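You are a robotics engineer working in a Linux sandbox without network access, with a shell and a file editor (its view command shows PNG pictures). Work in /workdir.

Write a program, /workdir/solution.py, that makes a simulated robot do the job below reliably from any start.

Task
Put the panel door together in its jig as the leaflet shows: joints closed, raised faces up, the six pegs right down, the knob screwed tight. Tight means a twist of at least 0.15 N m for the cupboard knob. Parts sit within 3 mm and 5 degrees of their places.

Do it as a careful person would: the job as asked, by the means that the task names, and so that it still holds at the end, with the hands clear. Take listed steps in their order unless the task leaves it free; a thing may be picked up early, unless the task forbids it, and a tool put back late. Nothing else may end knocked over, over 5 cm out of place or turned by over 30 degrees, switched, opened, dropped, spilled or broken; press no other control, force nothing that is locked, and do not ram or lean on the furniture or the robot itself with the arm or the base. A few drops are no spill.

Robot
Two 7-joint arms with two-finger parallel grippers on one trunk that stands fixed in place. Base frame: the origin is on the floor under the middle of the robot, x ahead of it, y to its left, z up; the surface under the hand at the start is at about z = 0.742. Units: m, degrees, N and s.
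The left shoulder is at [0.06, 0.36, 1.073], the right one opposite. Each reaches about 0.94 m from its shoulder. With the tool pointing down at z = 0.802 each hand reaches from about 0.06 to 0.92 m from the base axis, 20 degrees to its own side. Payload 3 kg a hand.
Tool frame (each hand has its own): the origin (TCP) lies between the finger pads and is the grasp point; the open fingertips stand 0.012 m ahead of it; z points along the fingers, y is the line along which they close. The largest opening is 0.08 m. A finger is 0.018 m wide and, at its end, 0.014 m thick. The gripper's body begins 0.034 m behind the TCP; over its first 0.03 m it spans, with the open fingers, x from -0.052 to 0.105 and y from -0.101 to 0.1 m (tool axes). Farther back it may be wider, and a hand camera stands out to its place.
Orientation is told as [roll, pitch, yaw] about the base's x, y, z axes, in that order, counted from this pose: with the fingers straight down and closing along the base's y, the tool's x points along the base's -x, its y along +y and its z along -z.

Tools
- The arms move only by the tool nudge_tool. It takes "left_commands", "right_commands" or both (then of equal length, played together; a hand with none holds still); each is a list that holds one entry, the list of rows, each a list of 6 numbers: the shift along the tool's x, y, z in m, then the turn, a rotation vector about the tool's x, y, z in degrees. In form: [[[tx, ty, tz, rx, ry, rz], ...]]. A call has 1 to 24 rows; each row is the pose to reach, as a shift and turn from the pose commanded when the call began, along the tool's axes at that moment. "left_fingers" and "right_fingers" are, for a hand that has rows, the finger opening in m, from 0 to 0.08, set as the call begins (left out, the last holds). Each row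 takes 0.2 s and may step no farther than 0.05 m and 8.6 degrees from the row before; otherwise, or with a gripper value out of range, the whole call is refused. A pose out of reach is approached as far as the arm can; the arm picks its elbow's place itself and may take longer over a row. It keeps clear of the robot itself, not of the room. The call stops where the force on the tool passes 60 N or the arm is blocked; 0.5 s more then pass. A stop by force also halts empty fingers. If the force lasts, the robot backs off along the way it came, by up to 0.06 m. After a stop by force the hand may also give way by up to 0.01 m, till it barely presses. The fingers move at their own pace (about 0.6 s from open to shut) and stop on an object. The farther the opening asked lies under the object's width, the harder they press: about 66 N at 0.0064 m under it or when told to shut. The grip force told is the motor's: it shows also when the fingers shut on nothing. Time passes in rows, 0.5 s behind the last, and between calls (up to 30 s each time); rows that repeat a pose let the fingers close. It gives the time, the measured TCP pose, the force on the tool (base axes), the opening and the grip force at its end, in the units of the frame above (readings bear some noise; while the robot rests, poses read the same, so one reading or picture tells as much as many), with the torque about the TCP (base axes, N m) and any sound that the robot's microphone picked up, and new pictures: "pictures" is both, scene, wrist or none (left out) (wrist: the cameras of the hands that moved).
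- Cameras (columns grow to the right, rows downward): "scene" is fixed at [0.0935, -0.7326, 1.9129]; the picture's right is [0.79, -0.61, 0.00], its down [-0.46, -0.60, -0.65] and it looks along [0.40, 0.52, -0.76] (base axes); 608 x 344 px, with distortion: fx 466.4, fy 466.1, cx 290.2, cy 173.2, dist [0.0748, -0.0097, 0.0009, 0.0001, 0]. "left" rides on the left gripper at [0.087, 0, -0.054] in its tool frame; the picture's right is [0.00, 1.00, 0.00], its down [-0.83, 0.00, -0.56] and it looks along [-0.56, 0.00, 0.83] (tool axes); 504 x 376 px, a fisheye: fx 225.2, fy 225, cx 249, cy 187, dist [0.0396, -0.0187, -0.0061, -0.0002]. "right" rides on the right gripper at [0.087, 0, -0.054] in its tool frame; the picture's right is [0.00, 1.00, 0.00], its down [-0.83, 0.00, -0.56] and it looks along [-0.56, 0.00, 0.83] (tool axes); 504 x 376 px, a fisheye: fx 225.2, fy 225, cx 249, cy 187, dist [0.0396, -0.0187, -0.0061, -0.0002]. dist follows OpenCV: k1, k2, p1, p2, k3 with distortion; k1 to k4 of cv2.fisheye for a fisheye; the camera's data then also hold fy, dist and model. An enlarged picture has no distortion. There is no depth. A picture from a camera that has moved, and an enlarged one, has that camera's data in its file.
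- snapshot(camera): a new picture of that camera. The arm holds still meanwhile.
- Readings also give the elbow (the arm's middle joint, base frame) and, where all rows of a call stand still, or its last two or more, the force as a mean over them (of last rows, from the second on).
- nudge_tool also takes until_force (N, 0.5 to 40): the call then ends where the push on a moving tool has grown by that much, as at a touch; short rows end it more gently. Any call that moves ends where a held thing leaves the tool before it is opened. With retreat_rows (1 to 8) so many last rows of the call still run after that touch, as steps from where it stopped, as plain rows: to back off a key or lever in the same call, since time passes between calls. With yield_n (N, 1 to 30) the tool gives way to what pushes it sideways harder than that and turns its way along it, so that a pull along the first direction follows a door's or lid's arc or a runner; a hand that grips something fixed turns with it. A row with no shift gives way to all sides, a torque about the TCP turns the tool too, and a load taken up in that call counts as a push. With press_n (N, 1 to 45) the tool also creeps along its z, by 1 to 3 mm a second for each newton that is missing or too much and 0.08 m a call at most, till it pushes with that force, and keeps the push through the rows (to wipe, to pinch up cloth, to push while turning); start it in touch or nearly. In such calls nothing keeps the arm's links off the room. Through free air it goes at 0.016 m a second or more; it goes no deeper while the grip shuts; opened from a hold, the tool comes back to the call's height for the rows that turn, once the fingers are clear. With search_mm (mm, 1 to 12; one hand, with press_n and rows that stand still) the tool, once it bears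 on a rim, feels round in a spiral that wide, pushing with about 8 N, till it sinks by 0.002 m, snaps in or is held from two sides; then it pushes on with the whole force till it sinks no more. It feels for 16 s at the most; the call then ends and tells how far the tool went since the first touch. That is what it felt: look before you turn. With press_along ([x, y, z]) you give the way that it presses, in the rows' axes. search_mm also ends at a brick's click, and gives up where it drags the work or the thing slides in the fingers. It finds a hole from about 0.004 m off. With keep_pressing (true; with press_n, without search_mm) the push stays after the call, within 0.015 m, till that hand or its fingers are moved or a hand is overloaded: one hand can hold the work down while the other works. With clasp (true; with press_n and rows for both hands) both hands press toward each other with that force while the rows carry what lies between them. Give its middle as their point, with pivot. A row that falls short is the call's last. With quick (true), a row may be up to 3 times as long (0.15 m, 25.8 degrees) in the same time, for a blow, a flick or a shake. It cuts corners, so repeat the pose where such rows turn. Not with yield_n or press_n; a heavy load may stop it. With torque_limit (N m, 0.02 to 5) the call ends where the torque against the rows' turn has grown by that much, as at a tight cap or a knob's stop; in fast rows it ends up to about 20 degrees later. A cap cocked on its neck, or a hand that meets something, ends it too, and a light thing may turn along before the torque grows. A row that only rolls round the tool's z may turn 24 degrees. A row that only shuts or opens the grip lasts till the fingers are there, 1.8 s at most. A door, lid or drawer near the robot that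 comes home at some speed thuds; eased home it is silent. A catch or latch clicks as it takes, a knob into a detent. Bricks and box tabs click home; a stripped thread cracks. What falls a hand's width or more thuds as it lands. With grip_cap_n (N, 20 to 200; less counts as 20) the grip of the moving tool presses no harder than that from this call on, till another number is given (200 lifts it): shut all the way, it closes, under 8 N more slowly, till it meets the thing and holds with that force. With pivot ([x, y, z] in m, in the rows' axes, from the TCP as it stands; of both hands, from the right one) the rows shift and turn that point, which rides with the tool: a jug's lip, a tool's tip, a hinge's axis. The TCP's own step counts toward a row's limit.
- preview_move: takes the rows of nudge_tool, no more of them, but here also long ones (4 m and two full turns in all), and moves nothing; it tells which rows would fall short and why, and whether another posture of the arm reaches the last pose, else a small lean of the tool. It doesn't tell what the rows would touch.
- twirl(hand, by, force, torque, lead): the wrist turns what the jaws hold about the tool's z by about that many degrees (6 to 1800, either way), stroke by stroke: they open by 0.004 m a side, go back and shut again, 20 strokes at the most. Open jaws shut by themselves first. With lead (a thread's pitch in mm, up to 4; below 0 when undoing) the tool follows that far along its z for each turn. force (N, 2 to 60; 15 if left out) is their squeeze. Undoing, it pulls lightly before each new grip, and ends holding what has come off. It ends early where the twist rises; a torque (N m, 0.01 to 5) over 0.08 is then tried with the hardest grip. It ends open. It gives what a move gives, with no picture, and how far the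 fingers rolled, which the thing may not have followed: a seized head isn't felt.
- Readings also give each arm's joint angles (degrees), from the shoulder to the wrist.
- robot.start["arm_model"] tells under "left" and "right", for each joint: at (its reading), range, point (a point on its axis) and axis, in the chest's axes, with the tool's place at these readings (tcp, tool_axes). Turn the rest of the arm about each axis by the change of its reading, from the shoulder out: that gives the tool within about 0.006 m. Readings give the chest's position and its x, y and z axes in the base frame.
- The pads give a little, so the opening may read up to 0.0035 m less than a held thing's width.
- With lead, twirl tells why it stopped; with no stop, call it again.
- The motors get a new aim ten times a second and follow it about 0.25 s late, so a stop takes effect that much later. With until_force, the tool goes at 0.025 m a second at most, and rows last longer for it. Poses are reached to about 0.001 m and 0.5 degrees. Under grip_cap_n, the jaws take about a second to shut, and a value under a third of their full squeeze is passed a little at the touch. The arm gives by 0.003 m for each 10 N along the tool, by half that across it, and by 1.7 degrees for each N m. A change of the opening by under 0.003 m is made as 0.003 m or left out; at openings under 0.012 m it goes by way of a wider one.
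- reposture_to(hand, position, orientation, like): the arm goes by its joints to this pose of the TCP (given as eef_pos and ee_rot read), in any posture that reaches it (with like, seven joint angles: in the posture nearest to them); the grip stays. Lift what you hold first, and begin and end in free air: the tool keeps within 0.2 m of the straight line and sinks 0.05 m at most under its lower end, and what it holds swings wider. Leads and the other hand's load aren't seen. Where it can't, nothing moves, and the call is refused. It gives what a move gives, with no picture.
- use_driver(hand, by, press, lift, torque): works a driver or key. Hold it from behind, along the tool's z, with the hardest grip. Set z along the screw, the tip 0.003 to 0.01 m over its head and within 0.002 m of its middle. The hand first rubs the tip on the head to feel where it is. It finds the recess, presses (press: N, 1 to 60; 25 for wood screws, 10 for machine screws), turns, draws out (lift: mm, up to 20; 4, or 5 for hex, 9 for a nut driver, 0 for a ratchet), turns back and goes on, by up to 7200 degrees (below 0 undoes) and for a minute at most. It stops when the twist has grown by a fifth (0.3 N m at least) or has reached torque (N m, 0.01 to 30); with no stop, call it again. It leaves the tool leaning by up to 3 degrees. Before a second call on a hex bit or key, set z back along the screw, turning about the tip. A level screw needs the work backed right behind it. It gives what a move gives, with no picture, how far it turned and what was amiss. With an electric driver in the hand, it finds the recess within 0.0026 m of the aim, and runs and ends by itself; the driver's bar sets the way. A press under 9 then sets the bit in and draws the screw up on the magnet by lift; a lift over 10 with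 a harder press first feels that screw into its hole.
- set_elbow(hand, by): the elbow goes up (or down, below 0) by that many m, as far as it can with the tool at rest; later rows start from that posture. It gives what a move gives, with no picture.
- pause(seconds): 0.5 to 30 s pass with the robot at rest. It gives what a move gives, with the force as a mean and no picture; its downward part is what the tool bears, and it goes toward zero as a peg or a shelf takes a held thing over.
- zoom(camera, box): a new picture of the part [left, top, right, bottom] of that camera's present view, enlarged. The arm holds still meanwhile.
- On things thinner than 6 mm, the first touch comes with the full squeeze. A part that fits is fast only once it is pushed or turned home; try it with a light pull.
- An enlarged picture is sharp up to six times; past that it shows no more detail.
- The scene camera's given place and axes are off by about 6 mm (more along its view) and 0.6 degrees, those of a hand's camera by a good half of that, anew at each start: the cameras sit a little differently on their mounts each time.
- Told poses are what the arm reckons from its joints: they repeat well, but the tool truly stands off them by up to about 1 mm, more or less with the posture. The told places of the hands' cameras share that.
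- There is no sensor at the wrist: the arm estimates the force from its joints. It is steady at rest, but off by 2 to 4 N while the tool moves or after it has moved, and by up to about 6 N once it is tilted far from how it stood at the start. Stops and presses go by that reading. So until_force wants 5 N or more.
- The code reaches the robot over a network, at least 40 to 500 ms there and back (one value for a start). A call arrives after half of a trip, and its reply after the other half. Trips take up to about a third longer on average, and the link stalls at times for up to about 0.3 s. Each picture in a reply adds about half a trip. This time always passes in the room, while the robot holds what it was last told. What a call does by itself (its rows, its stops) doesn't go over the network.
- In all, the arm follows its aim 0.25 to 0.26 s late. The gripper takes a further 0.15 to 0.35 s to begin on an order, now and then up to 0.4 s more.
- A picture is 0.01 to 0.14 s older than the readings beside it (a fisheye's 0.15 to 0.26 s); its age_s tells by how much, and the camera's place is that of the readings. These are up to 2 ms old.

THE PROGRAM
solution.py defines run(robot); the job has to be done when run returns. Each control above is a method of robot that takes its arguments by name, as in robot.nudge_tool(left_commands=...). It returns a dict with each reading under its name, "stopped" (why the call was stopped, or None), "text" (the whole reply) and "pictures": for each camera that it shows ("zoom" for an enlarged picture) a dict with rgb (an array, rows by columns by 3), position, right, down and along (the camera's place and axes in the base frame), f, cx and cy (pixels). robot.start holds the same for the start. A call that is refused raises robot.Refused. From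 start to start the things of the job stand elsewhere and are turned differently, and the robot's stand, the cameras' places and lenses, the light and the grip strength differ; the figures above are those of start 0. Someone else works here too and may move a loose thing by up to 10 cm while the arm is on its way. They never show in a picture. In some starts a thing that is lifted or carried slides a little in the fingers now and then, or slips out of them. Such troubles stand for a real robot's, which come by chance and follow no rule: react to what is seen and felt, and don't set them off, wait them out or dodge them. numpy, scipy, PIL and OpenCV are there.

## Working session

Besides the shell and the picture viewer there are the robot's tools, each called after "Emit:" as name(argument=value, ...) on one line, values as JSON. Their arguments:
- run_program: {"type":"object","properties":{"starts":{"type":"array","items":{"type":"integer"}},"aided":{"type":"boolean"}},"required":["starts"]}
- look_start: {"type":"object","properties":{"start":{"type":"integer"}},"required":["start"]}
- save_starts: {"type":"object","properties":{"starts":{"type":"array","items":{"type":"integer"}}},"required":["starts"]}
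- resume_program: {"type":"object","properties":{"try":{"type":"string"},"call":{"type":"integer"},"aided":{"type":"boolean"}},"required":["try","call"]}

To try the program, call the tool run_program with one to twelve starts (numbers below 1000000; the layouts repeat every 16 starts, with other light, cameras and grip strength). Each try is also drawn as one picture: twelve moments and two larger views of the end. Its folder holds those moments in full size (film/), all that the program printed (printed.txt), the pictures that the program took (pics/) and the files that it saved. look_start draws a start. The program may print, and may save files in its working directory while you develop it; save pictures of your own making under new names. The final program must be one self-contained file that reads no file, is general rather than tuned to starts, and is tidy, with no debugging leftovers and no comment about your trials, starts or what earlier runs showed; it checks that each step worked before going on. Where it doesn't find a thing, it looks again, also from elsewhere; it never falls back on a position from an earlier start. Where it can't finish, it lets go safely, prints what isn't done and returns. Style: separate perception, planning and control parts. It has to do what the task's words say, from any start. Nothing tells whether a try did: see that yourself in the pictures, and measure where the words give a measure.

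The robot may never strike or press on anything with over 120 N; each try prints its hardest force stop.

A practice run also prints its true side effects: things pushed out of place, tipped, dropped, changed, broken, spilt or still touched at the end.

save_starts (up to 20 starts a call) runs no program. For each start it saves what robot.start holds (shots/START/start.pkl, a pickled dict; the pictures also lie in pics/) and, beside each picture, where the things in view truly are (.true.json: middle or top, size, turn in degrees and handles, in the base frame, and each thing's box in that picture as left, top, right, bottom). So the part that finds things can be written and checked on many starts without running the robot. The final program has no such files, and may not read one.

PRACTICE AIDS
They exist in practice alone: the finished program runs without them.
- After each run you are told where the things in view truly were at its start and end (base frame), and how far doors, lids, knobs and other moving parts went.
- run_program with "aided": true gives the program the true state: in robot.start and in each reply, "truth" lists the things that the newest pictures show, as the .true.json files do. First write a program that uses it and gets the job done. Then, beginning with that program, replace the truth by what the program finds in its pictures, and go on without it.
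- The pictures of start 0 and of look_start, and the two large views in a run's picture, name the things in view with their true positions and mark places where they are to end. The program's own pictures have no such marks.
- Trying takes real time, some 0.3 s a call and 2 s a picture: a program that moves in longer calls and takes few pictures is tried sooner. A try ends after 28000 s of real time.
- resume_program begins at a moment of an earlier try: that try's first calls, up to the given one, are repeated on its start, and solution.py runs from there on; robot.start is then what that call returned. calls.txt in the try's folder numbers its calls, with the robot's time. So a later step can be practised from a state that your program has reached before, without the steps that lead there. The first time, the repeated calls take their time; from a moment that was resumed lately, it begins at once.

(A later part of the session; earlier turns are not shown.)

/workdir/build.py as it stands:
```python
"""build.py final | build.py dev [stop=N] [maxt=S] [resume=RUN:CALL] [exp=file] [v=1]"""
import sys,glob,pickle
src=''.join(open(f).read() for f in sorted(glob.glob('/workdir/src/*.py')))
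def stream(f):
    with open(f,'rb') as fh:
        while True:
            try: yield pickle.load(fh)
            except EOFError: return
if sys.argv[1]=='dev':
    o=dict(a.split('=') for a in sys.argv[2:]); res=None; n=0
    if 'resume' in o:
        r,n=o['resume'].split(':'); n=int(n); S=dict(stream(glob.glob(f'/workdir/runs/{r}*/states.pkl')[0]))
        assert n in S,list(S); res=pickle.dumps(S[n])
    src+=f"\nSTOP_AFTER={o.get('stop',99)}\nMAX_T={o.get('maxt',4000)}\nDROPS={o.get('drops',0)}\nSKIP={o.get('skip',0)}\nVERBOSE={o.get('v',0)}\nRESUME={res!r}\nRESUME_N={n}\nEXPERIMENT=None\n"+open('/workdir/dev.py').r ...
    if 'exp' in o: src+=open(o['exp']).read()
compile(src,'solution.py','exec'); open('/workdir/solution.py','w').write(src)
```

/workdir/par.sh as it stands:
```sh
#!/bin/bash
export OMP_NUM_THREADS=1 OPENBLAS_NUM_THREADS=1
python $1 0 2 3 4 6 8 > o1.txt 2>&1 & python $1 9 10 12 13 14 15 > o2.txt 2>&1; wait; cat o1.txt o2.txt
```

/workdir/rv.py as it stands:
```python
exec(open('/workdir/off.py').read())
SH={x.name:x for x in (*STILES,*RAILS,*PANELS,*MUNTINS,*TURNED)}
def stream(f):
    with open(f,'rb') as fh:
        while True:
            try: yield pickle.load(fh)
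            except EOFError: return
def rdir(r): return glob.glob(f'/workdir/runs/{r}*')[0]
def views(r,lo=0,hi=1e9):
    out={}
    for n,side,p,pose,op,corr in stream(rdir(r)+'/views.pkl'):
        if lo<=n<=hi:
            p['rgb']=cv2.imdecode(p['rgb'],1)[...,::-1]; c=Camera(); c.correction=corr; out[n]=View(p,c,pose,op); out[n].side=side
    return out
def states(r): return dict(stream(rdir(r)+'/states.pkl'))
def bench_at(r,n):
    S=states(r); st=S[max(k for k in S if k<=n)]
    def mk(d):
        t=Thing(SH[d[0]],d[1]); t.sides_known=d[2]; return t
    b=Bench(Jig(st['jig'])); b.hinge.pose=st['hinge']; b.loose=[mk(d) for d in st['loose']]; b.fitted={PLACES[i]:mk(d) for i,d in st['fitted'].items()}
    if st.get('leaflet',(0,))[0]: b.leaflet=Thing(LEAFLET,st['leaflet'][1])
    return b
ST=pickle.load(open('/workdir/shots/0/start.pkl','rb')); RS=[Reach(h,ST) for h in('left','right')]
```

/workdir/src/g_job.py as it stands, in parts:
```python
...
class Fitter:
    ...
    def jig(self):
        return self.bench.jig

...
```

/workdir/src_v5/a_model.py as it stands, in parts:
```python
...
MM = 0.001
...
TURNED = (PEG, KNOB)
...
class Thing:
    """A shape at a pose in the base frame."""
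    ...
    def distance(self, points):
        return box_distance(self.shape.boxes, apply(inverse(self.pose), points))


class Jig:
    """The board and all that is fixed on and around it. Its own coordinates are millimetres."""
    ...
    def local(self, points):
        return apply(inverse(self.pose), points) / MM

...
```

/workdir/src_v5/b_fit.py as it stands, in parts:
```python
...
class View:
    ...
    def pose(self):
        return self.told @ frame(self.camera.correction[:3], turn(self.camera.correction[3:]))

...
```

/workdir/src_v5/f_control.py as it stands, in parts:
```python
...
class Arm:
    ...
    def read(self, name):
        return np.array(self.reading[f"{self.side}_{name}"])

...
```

```bash
cd /workdir && cat src/e_plan.py
```

```text
# ======================================================================================
# Planning
# ======================================================================================

HOVER = 0.10
RUN_UP = 4 * MM
SPARES = (7 * MM, 3.5 * MM)
ORBIT = ((-70, 32, 0), (0, 48, 18), (0, 8, -17), (70, 32, 0), (140, 32, 0))
BUILD_AREA = Shape("build area", [(-234, 0, -182, 182, 0, 50)])

Grasp = namedtuple("Grasp", "pose width cost")
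Transfer = namedtuple("Transfer", "thing reach grasp opening goal")
Push = namedtuple("Push", "thing reach start opening direction length")
Press = namedtuple("Press", "thing reach start shift")


def first_of(plans):
    return next(filter(None, plans), None)


def cheapest(options):
    """The plan with the least cost among pairs of (cost, plan); None if there are none."""
    return min(options, key=lambda option: option[0], default=(0, None))[1]


class Solid:
    """The boxes of some things in the base frame."""

    def __init__(self, things):
        self.centres = np.concatenate([apply(t.pose, t.shape.boxes.mean(2)) for t in things])
        self.halves = np.concatenate([np.diff(t.shape.boxes) / 2 * t.pose[:3, :3].T for t in things])

    def gap(self, other):
        return self.gaps(other).min()

    def gaps(self, other):
        """For each box, the gap to the other solid along the best separating axis; below 0 where they overlap."""
        a, b = np.broadcast_arrays(self.halves[:, None], other.halves[None])
        crossed = np.cross(unit(a)[:, :, :, None], unit(b)[:, :, None]).reshape(*a.shape[:2], 9, 3)
        halves = np.concatenate([a, b], 2)
        axes = unit(np.concatenate([halves, crossed + 1e-6], 2))
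        apart = np.abs(axes @ (self.centres[:, None] - other.centres[None])[..., None])[..., 0]
        return (apart - np.abs(axes @ halves.swapaxes(2, 3)).sum(3)).max(2).min(1)


class Room:
    """Tells where the hand fits between the things on the bench, apart from those that it works on.

    The fingertips may come close to the floor, which is all that lies lower than these.
    """

    def __init__(self, bench, *without):
        self.solid = Solid([bench.jig.board, bench.jig.table, *bench.scene(*without)])
        tops = self.solid.centres[:, 2] + np.abs(self.solid.halves[..., 2]).sum(1)
        self.floor = tops < max([bench.jig.level] + [thing.middle[2] for thing in without[:1]]) + MM
        self.headroom = bench.jig.level + 0.14

    def fits(self, tool, opening, margin):
        fingers, body = Solid([Thing(fingers_shape(opening), tool)]), Solid([Thing(HAND_BODY, tool)])
        return ((self.solid.gaps(fingers) > np.where(self.floor, 0.5 * MM, margin)).all()
                and self.solid.gap(body) > margin + 2 * MM)

    def admits(self, tool, opening, margin):
        """Whether the hand can come down to this pose from above."""
        return all(self.fits(backed_off(tool, distance * MM), opening, margin) for distance in (0, 25, 60))


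def backed_off(tool, distance):
    """The tool moved up, as steeply as it can be while staying astride what it has between its fingers."""
    return shifted(tool, square_to(UP, tool[:3, 1]) * distance)


def pointing_down(yaw, lean=0.0):
    """A tool orientation; lean swings the fingertips away from the camera's side."""
    return yawed(yaw) @ turn([0, -lean * DEG, 0]) @ POINTING_DOWN


def fingertip_drop(rotation):
    """How far the lowest corner of a fingertip lies under the TCP."""
    return FINGER_HALF_WIDTH * abs(rotation[2, 0]) - FINGERTIP * rotation[2, 2]


class Reach:
    """Which tool poses one arm takes with ease, with its elbow up."""

    def __init__(self, side, start):
        model = start["arm_model"][side]
        points = np.array(model["point"])
        self.side = side
        self.sign = 1 if side == "left" else -1
        self.shoulder = points[0] + start["chest position"]
        self.upper_arm, self.forearm = np.linalg.norm(points[[3, 4]] - points[[0, 3]], axis=1)
        hand = model["tcp"] - points[5]
        self.hand_length = abs(hand @ model["axis"][6])
        self.wrist_offset = np.sqrt(hand @ hand - self.hand_length ** 2)
        self.roll_middle = np.mean(model["range"][6]) * -np.sign(hand @ model["axis"][6])

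    def bearing(self, point):
        return heading(point - self.shoulder)

    def posture(self, tool):
        """Stretch of the arm (1 is straight), bend of the wrist, and its roll from mid-range."""
        axis = tool[:3, 2]
        flange = tool[:3, 3] - self.hand_length * axis - self.shoulder
        outward = square_to(flange, axis)
        wrist = flange - self.wrist_offset * outward
        span = np.linalg.norm(wrist)
        cosine = (self.forearm ** 2 + span ** 2 - self.upper_arm ** 2) / (2 * self.forearm * span)
        bend = angle_between(wrist / span, axis) - np.arccos(min(cosine, 1)) / DEG
        roll = heading(-outward @ tool[:3, :2])
        return span / (self.upper_arm + self.forearm), bend, wrapped(roll - self.roll_middle)

    def strain(self, tool):
        """0 for an easy pose, more near the arm's limits, and infinite beyond them."""
        stretch, bend, roll = self.posture(tool)
        strains = [ramp(stretch, 0.92, 0.985), ramp(stretch, 0.42, 0.32), ramp(bend, 15, -10), ramp(abs(roll), 110, 156)]
        return 2 * sum(np.square(strains)) if max(strains) < 1 else np.inf

    def between(self, start, goal):
        """Poses on the straight way to the goal, turning the way round that the wrist can."""
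        swings = [swing(-UP, pose[:3, 2]) for pose in (start, goal)]
        yaws = [heading(turn(-tilt) @ -pose[:3, 0]) for tilt, pose in zip(swings, (start, goal))]
        expected = np.diff([self.posture(pose)[2] + self.bearing(pose[:3, 3]) for pose in (start, goal)])[0]
        yaw = expected + wrapped(yaws[1] - yaws[0] - expected)
        shift, tilt = goal[:3, 3] - start[:3, 3], swings[1] - swings[0]
        count = int(max(np.linalg.norm(shift) / 0.04, (abs(yaw) + np.linalg.norm(tilt) / DEG) / 7.5)) + 1
        return [frame(start[:3, 3] + part * shift, turn(swings[0] + part * tilt) @ pointing_down(yaws[0] + part * yaw))
                for part in np.arange(1, count + 1) / count]


def plan_route(reach, start, goal, room, opening, load=None):
    """Up, across and down again, no higher than needed; load is a thing posed in the tool frame."""
    lowest = min(max(start[2, 3], goal[2, 3]), room.headroom if room else np.inf)
    for rise in np.array([0, 15, 30, 50, 80, 130, 200]) * MM:
        height = lowest + rise
        first, last = (shifted(pose, UP * max(height - pose[2, 3], 0)) for pose in (start, goal))
        across = reach.between(first, last)
        halfway = [shifted(b, (a - b)[:3, 3] / 2) for a, b in zip([first] + across, across)]
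        poses = across + halfway
        if room is None or all(room.fits(pose, opening, 8 * MM) for pose in poses) and not (
                load and room.solid.gap(Solid([Thing(load.shape, pose @ load.pose) for pose in poses])) < 10 * MM):
            break
    up = reach.between(start, first) + [first] if height > start[2, 3] + 3 * MM else []
    down = [last] + reach.between(last, goal) if height > goal[2, 3] + 3 * MM else [goal]
    return up + across + down


def grasp_at(point, closing, down, lean, width, cost):
    sideways = np.cross(closing, down)
    return Grasp(frame(point, turn(-closing * lean * DEG) @ np.array([sideways, closing, down]).T), width, cost)


def flat_grasps(shape):
    """Grasps across the width of a part that lies on a face, in the part's frame."""
    clearances = (3, 6) if shape in PANELS else (5, 7.5)
    room = min(np.diff(shape.boxes[0])[:, 0] @ shape.along / 2 - 14 * MM, 45 * MM)
    options = itertools.product((1, -1), (0, 10, -10, 20, -20, -30, -40), np.linspace(-room, room, 7), clearances)
    for flip, lean, offset, clearance in options:
        point = shape.along * offset + UP * (clearance * MM + fingertip_drop(pointing_down(0, lean)))
        cost = abs(lean) / 20 + abs(offset) / (30 * MM) + clearance / 3
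        yield grasp_at(point, flip * shape.across, -UP, lean, shape.size @ shape.across, cost)


def edgewise_grasps(thing):
    """Grasps across the thickness of a flat part that stands on a long edge."""
    shape = thing.shape
    down = shape.across * -np.sign(thing.pose[2, :3] @ shape.across)
    for flip, lean, offset in itertools.product((1, -1), (0, 15, -15), (0, 20, -20)):
        point = shape.middle - down * (shape.size @ shape.across / 2 + 2 * MM) + shape.along * offset * MM
        yield grasp_at(point, flip * UP, down, lean, shape.boxes[0, 2, 1], (abs(lean) + abs(offset)) / 20)


def upright_grasps(shape, leans=(0, 10, -10, 20, -20, -30, -40)):
    """Grasps from above, with the thing's upper edge well within the pads, where it cannot jam at their rear edge."""
    height = 37 * MM if shape is PEG else 21 * MM
    for yaw, lean in itertools.product(range(0, 360, 15), leans):
        yield grasp_at(UP * height, yawed(yaw)[:, 1], -UP, lean, shape.size[0], abs(lean) / 20)


def toppled_grasps(thing):
    """Grasps of a peg or knob on its side; those that are well aslant can also stand it up."""
    shape, up = thing.shape, thing.pose[2, :3]
    across = unit(np.cross(up, UP))
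    heights = (33, 27, 20, 13) if shape is PEG else (20,)
    grasps = [grasp_at(UP * height * MM, flip * across, -UP, lean, shape.size[0], abs(lean) / 40 + (heights[0] - height) / 6)
              for height in heights for flip in (1, -1) for lean in range(-100, 101, 5 if height > 20 or shape is KNOB else 10)]
    if shape is PEG:
        grasps += [grasp_at(shape.middle + across * offset * MM, flip * UP, -up, 0, shape.height, 5 + abs(offset) / 5)
                   for flip in (1, -1) for offset in (0, 3, -3, 6, -6)]
    for grasp in grasps:
        tool = thing.pose @ grasp.pose
        for clearance in (1, 3.5, 6) if grasp.width == PEG.height else (1,) if tool[2, 2] < -0.5 else ():
            too_low = fingertip_drop(tool[:3, :3]) + clearance * MM - (tool[2, 3] - thing.cloud[:, 2].min())
            yield Grasp(grasp.pose @ frame([0, 0, min(too_low / tool[2, 2], 0)]), grasp.width, grasp.cost + clearance)


def grasps_of(thing):
    if thing.shape in TURNED:
        return list(toppled_grasps(thing) if thing.toppled else upright_grasps(thing.shape))
    return list(edgewise_grasps(thing) if thing.toppled else flat_grasps(thing.shape))


def alike(shape, pose):
    """The poses, turned about the vertical, in which the shape looks the same as in this one."""
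    step = 360 if pose[2, 2] < 0.99 else 30 if shape in TURNED else 180 if shape.reversible else 360
    return [pose @ frame(rotation=yawed(yaw)) for yaw in range(0, 360, step)]


def holds(bench, reaches, thing, grasps, room, spare):
    """The ways to take the thing with this much to spare beside it: (cost, reach, grasp)."""
    for reach, grasp in itertools.product(reaches, grasps_of(thing) if grasps is None else grasps):
        tool = thing.pose @ grasp.pose
        cost = grasp.cost + reach.strain(tool) + np.linalg.norm(tool[:3, 3] - reach.shoulder) + 0.1 * reaches.index(reach)
        cost += sum(2 * np.exp(-np.square((tool - hold) * [3, 3, 3, 60]).sum()) for hold in bench.failed_holds)
        if cost < np.inf and room.admits(tool, grasp.width + 2 * spare, 0.5 * spare):
            yield cost, reach, grasp


def hemmed_in(bench, reaches, thing, *without):
    return not any(holds(bench, reaches, thing, None, Room(bench, thing, *without), SPARES[-1]))


def plan_transfer(bench, reaches, thing, goals, grasps=None, without=()):
    """The easiest way for one hand to take the thing and set it in one of the goal poses, or None."""
    room = Room(bench, thing, *without)
    goals = [pose for goal in goals for pose in alike(thing.shape, goal)]
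    for spare in SPARES:
        options = []
        for (cost, reach, grasp), goal in itertools.product(holds(bench, reaches, thing, grasps, room, spare), goals):
            change = (goal - thing.pose) @ grasp.pose
            cost += 3 * np.linalg.norm(change[:3, 3]) + 0.2 * np.linalg.norm(change[:3, 0]) + 10 * goal[2, 3]
            options.append((cost, Transfer(thing, reach, grasp, grasp.width + 2 * spare, goal)))
        least, best = np.inf, None
        for cost, transfer in sorted(options, key=lambda option: option[0]):
            if cost < least:
                target = transfer.goal @ transfer.grasp.pose
                cost += transfer.reach.strain(target)
                if cost < least and room.admits(target, transfer.opening, 0.5 * spare):
                    least, best = cost, transfer
        if best:
            return best
    return None


def tipping(thing):
    """The pose, over a spot, from which a part that is held on edge falls on its lower face."""
    shape = thing.shape
    width, thickness = shape.size @ shape.across, shape.boxes[0, 2, 1]
    lower = shape.across * -np.sign(thing.pose[2, :3] @ shape.across)
    return turned_about(frame(), lower * width / 2, np.cross(UP, lower) * (np.arctan2(width, thickness) - 6 * DEG))


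def free_spots(bench, thing, near):
    """Lists of free poses outside the build area: the roomiest list first, and in each the nearest pose."""
    jig, shape = bench.jig, thing.shape
    others, build_area = Solid(bench.scene(thing)), Solid([Thing(BUILD_AREA, jig.pose)])
    foot = np.array(list(itertools.product(*shape.boxes[0]))) * (
        [3, 3, 0] if shape in TURNED else shape.along + 3 * shape.across if thing.toppled else [0.8, 0.8, 0])
    grid = [jig.at(x, y, yaw=yaw) for x in range(-256, 30, 22) for y in range(-418, 419, 22)
            for yaw in ((0,) if shape in TURNED else (0, 45, 90, 135))]
    grid = [pose for pose in grid if jig.board.distance(apply(pose, foot)).max() < MM]
    grid.sort(key=lambda pose: np.linalg.norm(pose[:3, 3] - near))
    solids = [Solid([Thing(shape, pose)]) for pose in grid]
    gaps = [solid.gap(others) if solid.gap(build_area) > 0 else 0.0 for solid in solids]
    free = [[pose for pose, gap in zip(grid, gaps) if gap > elbow_room * MM] for elbow_room in (35, 20, 6)]
    return [poses[:12] + poses[12::1 + len(poses) // 20] for poses in free]


def free_holder_holes(bench):
    holes = [bench.jig.at(*hole) for hole in HOLDER_HOLES]
    return [hole for hole in holes if all(thing.distance(apply(hole, [PEG.middle]))[0] > 8 * MM for thing in bench.loose)]


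def parking_poses(bench, thing, near):
    """Lists of poses in which the thing can be let go out of the way, the most desirable list first."""
    tiers = free_spots(bench, thing, near)
    turns = [frame(rotation=yawed(yaw)) for yaw in range(0, 360, 45 if thing.shape in TURNED else 180)]
    if thing.shape not in TURNED:
        ways = [shifted(tipping(thing), UP * rise * MM) for rise in (0, 6, 12, 18)] if thing.toppled else [frame()]
        return [[spot @ yaw @ way for spot in spots for yaw in turns] for way in ways for spots in tiers]
    as_it_lies = shifted(thing.pose, -np.array([*thing.middle[:2], thing.cloud[:, 2].min()]))
    kinds = [[frame()], [yaw @ as_it_lies for yaw in turns if thing.toppled]]
    lists = [[spot @ way for spot in spots for way in ways] for spots in tiers for ways in kinds]
    return [free_holder_holes(bench)] * (thing.shape is PEG) + lists


def plan_parking(bench, reaches, thing):
    """How to set the thing aside, the right way up if that can be done; or None."""
    return first_of(plan_transfer(bench, reaches, thing, poses) for poses in parking_poses(bench, thing, thing.middle))


def plan_relay(bench, reaches, thing, goal, grasps):
    """How to bring the thing to a spot from where it can be taken to its goal; or None."""
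    half_way = (thing.middle + bench.jig.at(-250, 0)[:3, 3]) / 2
    for pose in sum(parking_poses(bench, thing, half_way), [])[:400]:
        transfer = plan_transfer(bench, reaches, thing, [pose])
        if transfer and plan_transfer(bench, reaches, Thing(thing.shape, pose), [goal], grasps, [thing]):
            return transfer
    return None


def plan_clearing(bench, reaches, thing):
    """How to set aside the nearest neighbour of a thing that is hemmed in; or None."""
    gaps = {other: Solid([other]).gap(Solid([thing])) for other in bench.loose if other is not thing}
    return first_of(plan_parking(bench, reaches, other) for other in sorted(gaps, key=gaps.get) if gaps[other] < 30 * MM)


def ways_out(bench, reaches, thing):
    """Directions and lengths, the shortest first, that bring a hemmed-in thing to where the fingers get round it."""
    others = Solid(bench.scene(thing))
    least_gap = min(others.gap(Solid([thing])), 3 * MM) - MM
    yaw = heading(thing.pose[:3, 2 if thing.toppled else 0])
    for length, way in itertools.product(np.array([25, 50, 75, 100]) * MM, (0, 90, 180, 270, 45, 135, 225, 315)):
        direction = yawed(yaw + way)[:, 0]
        path = [Thing(thing.shape, shifted(thing.pose, direction * part)) for part in np.linspace(0, length, 5)]
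        end = path[-1]
        if (bench.jig.ground(end.middle + 20 * MM * direction) == bench.jig.ground(thing.middle)
                and others.gap(Solid(path)) > least_gap and not hemmed_in(bench, reaches, end, thing)):
            yield direction, length


def plan_shove(bench, reaches, thing):
    """How to push a hemmed-in thing clear; or None."""
    return first_of(plan_push(bench, reaches, thing, *way, 0.0) for way in ways_out(bench, reaches, thing))


def plan_drag(bench, reaches, thing, tool):
    """How to draw a hemmed-in thing clear with the fingertips pressed on its top; or None."""
    if thing.shape in TURNED and not thing.toppled:
        return None
    column = thing.middle + UP * np.arange(40)[:, None] * MM
    top = column[thing.distance(column) < 0.5 * MM][-1]
    return first_of(plan_press(bench, reaches, thing, top, tool, direction * length)
                    for direction, length in ways_out(bench, reaches, thing))


def pusher_opening(shape):
    """How far apart the fingertips are set to push this part."""
    return 0.0 if shape in RAILS else min(shape.size[1] - 54 * MM, WIDEST_OPENING)


def corridor(jig, place):
    """The space that a part and the fingers sweep as it is set down and brought home."""
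    if place.shape in TURNED:
        return Solid([Thing(Shape("corridor", [(-22, 22, -22, 22, 20, 50)]), jig.at(place.x, place.y))])
    half_x, half_y = place.shape.size[:2] / 2 / MM
    fingers = pusher_opening(place.shape) / 2 / MM + 28
    boxes = [(place.start - half_x, place.x + half_x, place.y - half_y, place.y + half_y, 0, 50),
             (place.start - half_x - 24, place.start, place.y - fingers, place.y + fingers, 0, 50)]
    if place.shape in RAILS:
        boxes.append((place.start - 30, place.start + 30, place.y - half_y - 24, place.y + half_y + 24, 0, 50))
    return Solid([Thing(Shape("corridor", boxes), jig.pose)])


def things_in_the_way(bench, place, thing):
    """The loose things that lie on the thing, or where it has to pass."""
    others, solid = [other for other in bench.loose if other is not thing], Solid([thing])
    on_top = [other for other in others if other.middle[2] > thing.middle[2] + 4 * MM and solid.gap(Solid([other])) < MM]
    return on_top + [other for other in others if corridor(bench.jig, place).gap(Solid([other])) < 4 * MM]


def plan_push(bench, reaches, thing, direction, length, opening):
    """How to push the thing this far with the fingertips; or None. A fitted part takes the whole door along."""
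    room, solid, options = Room(bench, thing), Solid([thing]), []
    way_past_others, height = (0.0, 8 * MM) if thing in bench.fitted.values() else (length, 5 * MM)
    behind = thing.middle + direction * (((thing.cloud - thing.middle) @ direction).min() - 40 * MM)
    for reach, flip, lean in itertools.product(reaches, (1, -1), (0, 8, 16, 24, -12, -24)):
        rotation = pointing_down(heading(direction * flip), lean * flip)
        start = frame([*behind[:2], thing.cloud[:, 2].min() + height + fingertip_drop(rotation)], rotation)
        for _ in range(4):
            start = shifted(start, direction * solid.gap(Solid([Thing(fingers_shape(opening), start)])))
        stroke = [shifted(start, direction * distance) for distance in np.linspace(-RUN_UP, way_past_others, 6)]
        cost = max(map(reach.strain, stroke)) + max(lean / 20, -lean / 5) + 0.5 * reaches.index(reach)
        if cost < np.inf and all(room.admits(pose, opening, 1.5 * MM) for pose in stroke):
            options.append((cost, Push(thing, reach, start, opening, direction, length)))
    return cheapest(options)


def plan_press(bench, reaches, thing, point, tool, shift=0 * UP):
    """How to set the shut fingertips on this point of the thing, turning the tool little, and shift them; or None."""
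    room, options = Room(bench, thing), []
    for reach, yaw, lean in itertools.product(reaches, range(-180, 180, 30), (0, 15, -15, -30, -40)):
        rotation = pointing_down(heading(tool[:3, 1]) - 90 + yaw, lean)
        start = frame(point - rotation @ [np.sign(lean) * FINGER_HALF_WIDTH, 0, FINGERTIP], rotation)
        stroke = [start, shifted(start, shift)]
        cost = max(map(reach.strain, stroke)) + abs(lean) / 15 + abs(yaw) / 300 + 2 * reaches.index(reach)
        if cost < np.inf and all(room.admits(pose, 0.0, 3 * MM) for pose in stroke):
            options.append((cost, Press(thing, reach, start, shift)))
    return cheapest(options)


def viewpoint(lens, point, distance, yaw, slant, lean):
    """The tool pose that has its camera look at the point, slant degrees off the vertical."""
    rotation = pointing_down(yaw, lean)
    return frame(point - distance * pointing_down(yaw, slant)[:, 2] - rotation @ lens, rotation)


def plan_orbit(reach, lens, room, point):
    """Poses that see the point from all round, each as near to its slant as the arm manages."""
    for yaw, slant, lean in ORBIT:
        for more in (0, 8, -8, 16, -16):
            pose = viewpoint(lens, point, 0.2, reach.bearing(point) - reach.sign * yaw, slant + more, lean + more)
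            if reach.strain(pose) < 3 and room.fits(pose, WIDEST_OPENING, 20 * MM):
                yield pose
                break


def plan_look(reach, lens, room, point, distance, slant, yaws):
    """A pose from which the arm sees the point, as nearly at this slant as it can; or None."""
    for more, yaw in itertools.product(range(0, 45, 8), yaws):
        pose = viewpoint(lens, point, distance, yaw, slant + more, min(slant + more - 22, 20))
        if slant + more < 56 and reach.strain(pose) < 1.5 and (room is None or room.fits(pose, WIDEST_OPENING, 20 * MM)):
            return pose
    return None
```

```bash
cd /workdir && cat src/f_control.py
```

```text
# ======================================================================================
# Control
# ======================================================================================

TOUCH = 9.0
RESTING_YAW = 10

Hold = namedtuple("Hold", "tool width opening")


class Setback(Exception):
    """A step did not go as planned; it is worth looking again and having another go."""

    def __init__(self, message, doubtful=None):
        super().__init__(message)
        self.doubtful = doubtful


class Unfinished(Exception):
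    """The job cannot be carried on."""


class Arm:
    """One arm with its gripper and its camera."""

    def __init__(self, robot, side):
        self.robot, self.side = robot, side
        self.reading = robot.start
        self.reach = Reach(side, robot.start)
        self.camera = Camera()
        self.lens = apply(inverse(self.pose), robot.start["pictures"][side]["position"])
        self.aside = frame(self.reach.shoulder + [0.36, 0.26 * self.reach.sign, -0.02], pointing_down(RESTING_YAW * self.reach.sign))
        self.aim = self.pose
        self.load = None
        self.hold = None
        self.cramped = False

    def read(self, name):
        return np.array(self.reading[f"{self.side}_{name}"])

    @property
    def pose(self):
        return frame(self.read("eef_pos"), Rotation.from_euler("xyz", self.read("ee_rot") * DEG).as_matrix() @ POINTING_DOWN)

    @property
    def opening(self):
        return float(self.read("gripper_width"))

    @property
    def joints(self):
        return self.read("joint angles")

    @property
    def held(self):
        return Thing(self.load.shape, self.pose @ self.load.pose)

    @property
    def downward(self):
        """Straight down, in the tool's axes."""
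        return (-self.aim[2, :3]).tolist()

    def above(self, goal):
        return (self.pose - goal)[2, 3]

    def short_of(self, goal):
        return np.linalg.norm((goal - self.pose)[:3, 3])

    def askew_to(self, goal):
        return np.linalg.norm(turn_vector(self.pose[:3, :3].T @ goal[:3, :3])) / DEG

    def ask(self, control, **options):
        try:
            return control(**options)
        except self.robot.Refused as refusal:
            raise Setback(f"the {self.side} arm refused: {refusal}") from refusal

    def nudge(self, poses, opening=None, **options):
        """One call through these poses; tells whether it was stopped."""
        steps = [inverse(self.aim) @ pose for pose in poses]
        options[f"{self.side}_commands"] = [[np.r_[step[:3, 3], turn_vector(step[:3, :3]) / DEG].tolist() for step in steps]]
        if opening is not None:
            options[f"{self.side}_fingers"] = float(np.clip(opening, 0, WIDEST_OPENING))
        self.reading = self.ask(self.robot.nudge_tool, **options)
        stopped = bool(self.reading["stopped"])
        self.reckon_aim(None if stopped or "press_n" in options else poses[-1])
        if self.load and (self.opening < self.hold.width - 3 * MM or "left the tool" in self.reading["text"]):
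            name, self.load = self.load.shape.name, None
            raise Setback(f"the {name} slipped out of the fingers")
        return stopped

    def use(self, control, **options):
        """Calls one of the robot's other controls for this hand and lets the arm settle; tells why it stopped."""
        stopped = self.ask(control, hand=self.side, **options)["stopped"]
        self.reading = self.ask(self.robot.pause, seconds=0.5)
        self.reckon_aim(None)
        return stopped or ""

    def reckon_aim(self, asked):
        """Rows count from the pose last commanded, round which the readings scatter."""
        if asked is None or self.short_of(asked) > 5 * MM or self.askew_to(asked) > 1.5:
            self.aim = self.pose
        else:
            shift = 0.25 * (self.pose - asked)[:3, 3]
            twist = 0.25 * turn_vector(self.pose[:3, :3] @ asked[:3, :3].T)
            self.aim = shifted(turned_about(asked, asked[:3, 3], twist), shift)

    def follow(self, poses, opening=None):
        """Moves through free air."""
        for first in range(0, len(poses), 23):
            rows = poses[max(first - 1, 0):first + 23]
            if self.nudge(rows, opening) or self.short_of(rows[-1]) > 9 * MM or self.askew_to(rows[-1]) > 4:
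                self.cramped = not self.reading["stopped"]
                raise Setback(f"the {self.side} arm did not get where it should: {self.reading['stopped'] or 'out of reach'}")

    def glide(self, goal, opening=None):
        self.follow(self.reach.between(self.aim, goal), opening)

    def feel(self, goal, force=TOUCH):
        """Creeps toward the goal; tells whether it met that force on the way."""
        return self.nudge(self.reach.between(self.aim, goal), until_force=force)

    def step(self, offset):
        self.nudge(self.reach.between(self.aim, shifted(self.aim, offset)))

    def set_fingers(self, opening):
        """A stop by force also halts the fingers, so they get a second go."""
        if self.nudge([self.aim] * 2, opening):
            self.nudge([self.aim] * 2, opening)

    def raise_elbow(self):
        """Rows let the elbow wander to one side, till the shoulder's joints are at their ends."""
        if abs(np.sin(self.joints[1:3] * DEG).prod()) > 0.24:
            self.use(self.robot.set_elbow, by=0.3)

    def unwind(self):
        """Goes aside by the joints, into the plain posture; the hand has to be well up in free air."""
        sign, bearing = self.reach.sign, self.reach.bearing(self.aside[:3, 3])
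        like = [-sign * bearing, 0, 0, 130, 0, 50, RESTING_YAW - sign * bearing]
        self.use(self.robot.reposture_to, position=self.aside[:3, 3].tolist(), orientation=[0, 0, sign * RESTING_YAW],
                 like=[float(angle) for angle in like])

    def screw(self, pitch, torque):
        """Gives what is between the fingers a clockwise turn, and takes the opened hand back the way it came.

        Tells whether the twist rose to that torque.
        """
        start, wrist = self.aim, self.joints[6]
        tight = "torque asked" in self.use(self.robot.twirl, by=360, lead=pitch / MM, torque=torque)
        rolled = (self.joints[6] - wrist) * self.reach.sign
        rolled += wrapped(heading(self.aim[:3, 1]) - heading(start[:3, 1]) - rolled)
        angles = np.linspace(rolled, 0, int(abs(rolled) / 7) + 2)
        self.follow([turned_about(start, start[:3, 3], UP * angle * DEG) for angle in angles], self.opening + 6 * MM)
        self.raise_elbow()
        return tight

    def press_down(self, force):
        self.nudge([self.aim] * 6, press_n=force, press_along=self.downward)

    def drag(self, force, shift):
        """Presses down, and keeps that up while moving by the shift."""
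        poses = [shifted(self.aim, shift * max(part, 0)) for part in np.linspace(-0.4, 1, 24)]
        self.nudge(poses, press_n=force, press_along=self.downward)

    def search_down(self, force, width):
        """Presses down and feels round for a hole."""
        self.nudge([self.aim] * 2, press_n=force, search_mm=width, press_along=self.downward)

    def look(self, point, radius):
        """The whole picture of the hand's camera, and an enlarged one of the ball round the point."""
        wide = View(self.robot.snapshot(camera=self.side)["pictures"][self.side], self.camera, self.pose, self.opening)
        half = np.clip(wide.focal[0] * np.arctan(radius / np.linalg.norm(point - wide.eye)), 35, 150)
        centre = np.clip(wide.project(point), half + 1, wide.size - half - 1)
        picture = self.robot.zoom(camera=self.side, box=[int(edge) for edge in (*centre - half, *centre + half)])
        return [wide, View(picture["pictures"]["zoom"], self.camera, self.pose, self.opening)]


class Hands:
    """Both arms, one at work while the other waits at its side."""

    def __init__(self, robot):
        self.arms = [Arm(robot, side) for side in ("left", "right")]
        self.bench = None

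    @property
    def arm(self):
        """The arm that moved last."""
        return self.arms[0]

    @property
    def reaches(self):
        return [arm.reach for arm in self.arms]

    @property
    def room(self):
        return self.bench and Room(self.bench)

    def travel(self, arm, goal, opening=None):
        route = plan_route(arm.reach, arm.aim, goal, self.room, max(arm.opening, opening or 0.0), arm.load)
        arm.follow(route + [goal], opening)
        arm.raise_elbow()

    def withdraw(self):
        """Lifts the working hand off the work, and brings its arm into a good posture."""
        arm = self.arm
        arm.raise_elbow()
        arm.step(UP * 40 * MM)
        if arm.cramped and not arm.load:
            arm.cramped = False
            arm.step(UP * 0.1 + 0.1 * square_to(arm.reach.shoulder - arm.pose[:3, 3], UP))
            arm.unwind()

    def rest(self, arm):
        if arm.short_of(arm.aside) > 0.03:
            self.travel(arm, arm.aside)
            if abs(arm.joints[2]) > 50 or abs(arm.joints[4]) > 60:
                arm.unwind()

    def go(self, reach, goal, opening=None):
        """Brings the arm of this reach to the goal, and gives that arm."""
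        self.arms.sort(key=lambda arm: arm.reach is not reach)
        self.rest(self.arms[1])
        self.travel(self.arm, goal, opening)
        return self.arm

    def look_at(self, point, distance, radius, slant=8, arms=None, yaws=None):
        """Views of the point by the first of the arms that can get one; none if neither can."""
        for arm in arms or self.arms:
            headings = yaws or [arm.reach.bearing(point) * share for share in (0.4, 1)]
            pose = plan_look(arm.reach, arm.lens, self.room, point, distance, slant, headings)
            if pose is not None:
                return self.go(arm.reach, pose, WIDEST_OPENING).look(point, radius)
        return []

    def nearest_first(self, point):
        return sorted(self.arms, key=lambda arm: np.linalg.norm(point - arm.reach.shoulder))
```

```bash
cd /workdir && cat > t48.py <<'EOF'
exec(open('rv.py').read())
import os
for d in sorted(glob.glob('runs/*')):
    if not os.path.exists(d+'/states.pkl') or int(d[5:8])<22: continue
    r=os.path.basename(d)
    try: S=states(r)
    except Exception as e: continue
    seen=set()
    for n in S:
        b=bench_at(r,n) if n==min(S) else None
        st=S[n]; jig=Jig(st['jig'])
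        for x in st['loose']:
            t=Thing(SH[x[0]],x[1])
            if t.shape in TURNED: continue
            dd=jig.board.distance(t.cloud)
            key=(x[0],round(dd.min()/MM))
            if dd.min()<-2*MM and key not in seen:
                seen.add(key); print(r,n,x[0],jig.local(t.pose[:3,3]),round(t.tilt),round(dd.min()/MM,1),round((dd<-4*MM).mean(),3))
EOF
python t48.py; ./par.sh sim.py | cut -c1-160
```

```text
030_start121 82 long muntin [-235.26 -443.72   -2.6 ] 9 -3.0 0.0
032_start121 181 long muntin [-235.26 -443.72   -2.6 ] 9 -3.0 0.0
033_start138 308 long muntin [-52.97 -53.66 -12.79] 48 -5.2 0.201
0 OK 17 494s cpu18 lockrai:l endrail:l PARK longmun:l PARK shortpa:l endrail:l shortpa:l longpan:r longmun:r shortmu:r shortpa:r longpan:r knobsti:r peg:l10 peg
2 OK 17 510s cpu17 PARK shortmu:l endrail:l lockrai:l PARK shortpa:l PARK knob:l endrail:l longpan:r shortpa:l10 longmun:l shortmu:l longpan:r20 shortpa:l knobs
3 OK 17 545s cpu15 endrail:l lockrai:l PARK shortmu:r PARK knob:r endrail:l10 longpan:r shortpa:r10 longmun:r shortmu:r10 shortpa:r10 longpan:r-20 knobsti:r peg
4 OK 17 493s cpu18 PARK peg:l endrail:l lockrai:l PARK shortmu:l endrail:l longpan:r shortpa:r shortmu:l longmun:r shortpa:r longpan:r knobsti:l peg:lx6 knob:l
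6 OK 17 504s cpu17 endrail:l lockrai:l PARK shortmu:l endrail:l shortpa:r longpan:r shortmu:l longmun:r shortpa:r longpan:r knobsti:l-40 peg:lx5 peg:l40* knob:l
8 OK 17 510s cpu18 PARK knobsti:l endrail:l PARK shortmu:l lockrai:l endrail:l shortpa:r longpan:r shortmu:l longmun:r shortpa:r longpan:r knobsti:r peg:l10 peg
9 OK 17 487s cpu17 endrail:l PARK knobsti:l lockrai:l endrail:l shortpa:r longpan:r shortmu:r longmun:r shortpa:r longpan:r knobsti:r-40 peg:l20 peg:lx5 knob:r
10 OK 17 499s cpu16 endrail:l lockrai:l PARK shortmu:r endrail:l longpan:r shortpa:r shortmu:r longmun:r shortpa:r longpan:r knobsti:r peg:l20 peg:lx5 knob:r
12 OK 17 552s cpu19 PARK shortmu:l lockrai:l PARK peg:l endrail:l PARK shortpa:r PARK longmun:r endrail:l longpan:r shortpa:r longmun:r shortmu:l shortpa:r long
13 OK 17 513s cpu17 endrail:l PARK endrail:lx2 PARK shortmu:l lockrai:l shortpa:r longpan:r shortmu:l longmun:r shortpa:r longpan:r knobsti:r peg:l20 peg:lx5 kn
14 missing ['long muntin']
14 OK 17 459s cpu17 endrail:l lockrai:l PARK shortpa:l endrail:l longpan:r shortpa:l shortmu:r longmun:r shortpa:r longpan:r knobsti:l peg:lx6 knob:l
15 OK 17 543s cpu32 PARK endrail:lx2 lockrai:l PARK shortpa:r endrail:l shortpa:r longpan:r longmun:r shortmu:r shortpa:r longpan:r-40 knobsti:r peg:l20 peg:lx4
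```

```bash
cd /workdir && python build.py final && (python -m pyflakes solution.py 2>&1 | head); python - <<'EOF'
import ast,re,collections
s=open('/workdir/solution.py').read(); t=ast.parse(s)
names=collections.Counter(re.findall(r'[A-Za-z_]\w*',s))
for n in ast.walk(t):
    if isinstance(n,(ast.FunctionDef,ast.ClassDef)) and names[n.name]<2: print('unused',n.name)
    if isinstance(n,ast.Name) and isinstance(n.ctx,ast.Store) and names[n.id]<2: print('unused var',n.id)
    if isinstance(n,ast.Attribute) and isinstance(n.ctx,ast.Store) and names[n.attr]<2: print('unused attr',n.attr)
print(max(map(len,s.split('\n'))), len(s.split('\n')))
EOF
grep -nE "open\(|pickle|truth|print\(" solution.py; grep -n "#" solution.py | grep -v "====\|-----" | cut -c1-140
```

```text
python3.13: No module named pyflakes
unused run
134 2349
635:def footprint(shape, edgewise):
666:            length, width, tip, tip_width = footprint(shape, edgewise)
2311:            print(f"Setback: {setback}.")
2340:        print("The door is together.")
2343:        print(f"Stopped because {reason}. Parts not fitted:", ", ".join(f"{n} x {name}" for name, n in left.items()) or "none")
2348:        print(f"The hands may not be clear: {reason}.")
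15:# Geometry
112:# The kit
113:#
114:# The jig's frame has its origin on the board under the middle of the hinge stile's slotted
115:# face; x runs into that stile, y to the left and z up. A part's own frame has its origin
116:# under its middle, and the jig's axes once the part is in its place.
358:# Where a part belongs in the jig and, for a flat one, the x from which it is slid home.
379:# The hand, in its tool frame
399:# Perception: cameras, and fitting shapes to the edges in their pictures
592:# Perception: finding things without knowing where they lie
921:# Perception: keeping track of the work
1138:# Planning
1554:# Control
1791:# The job
```

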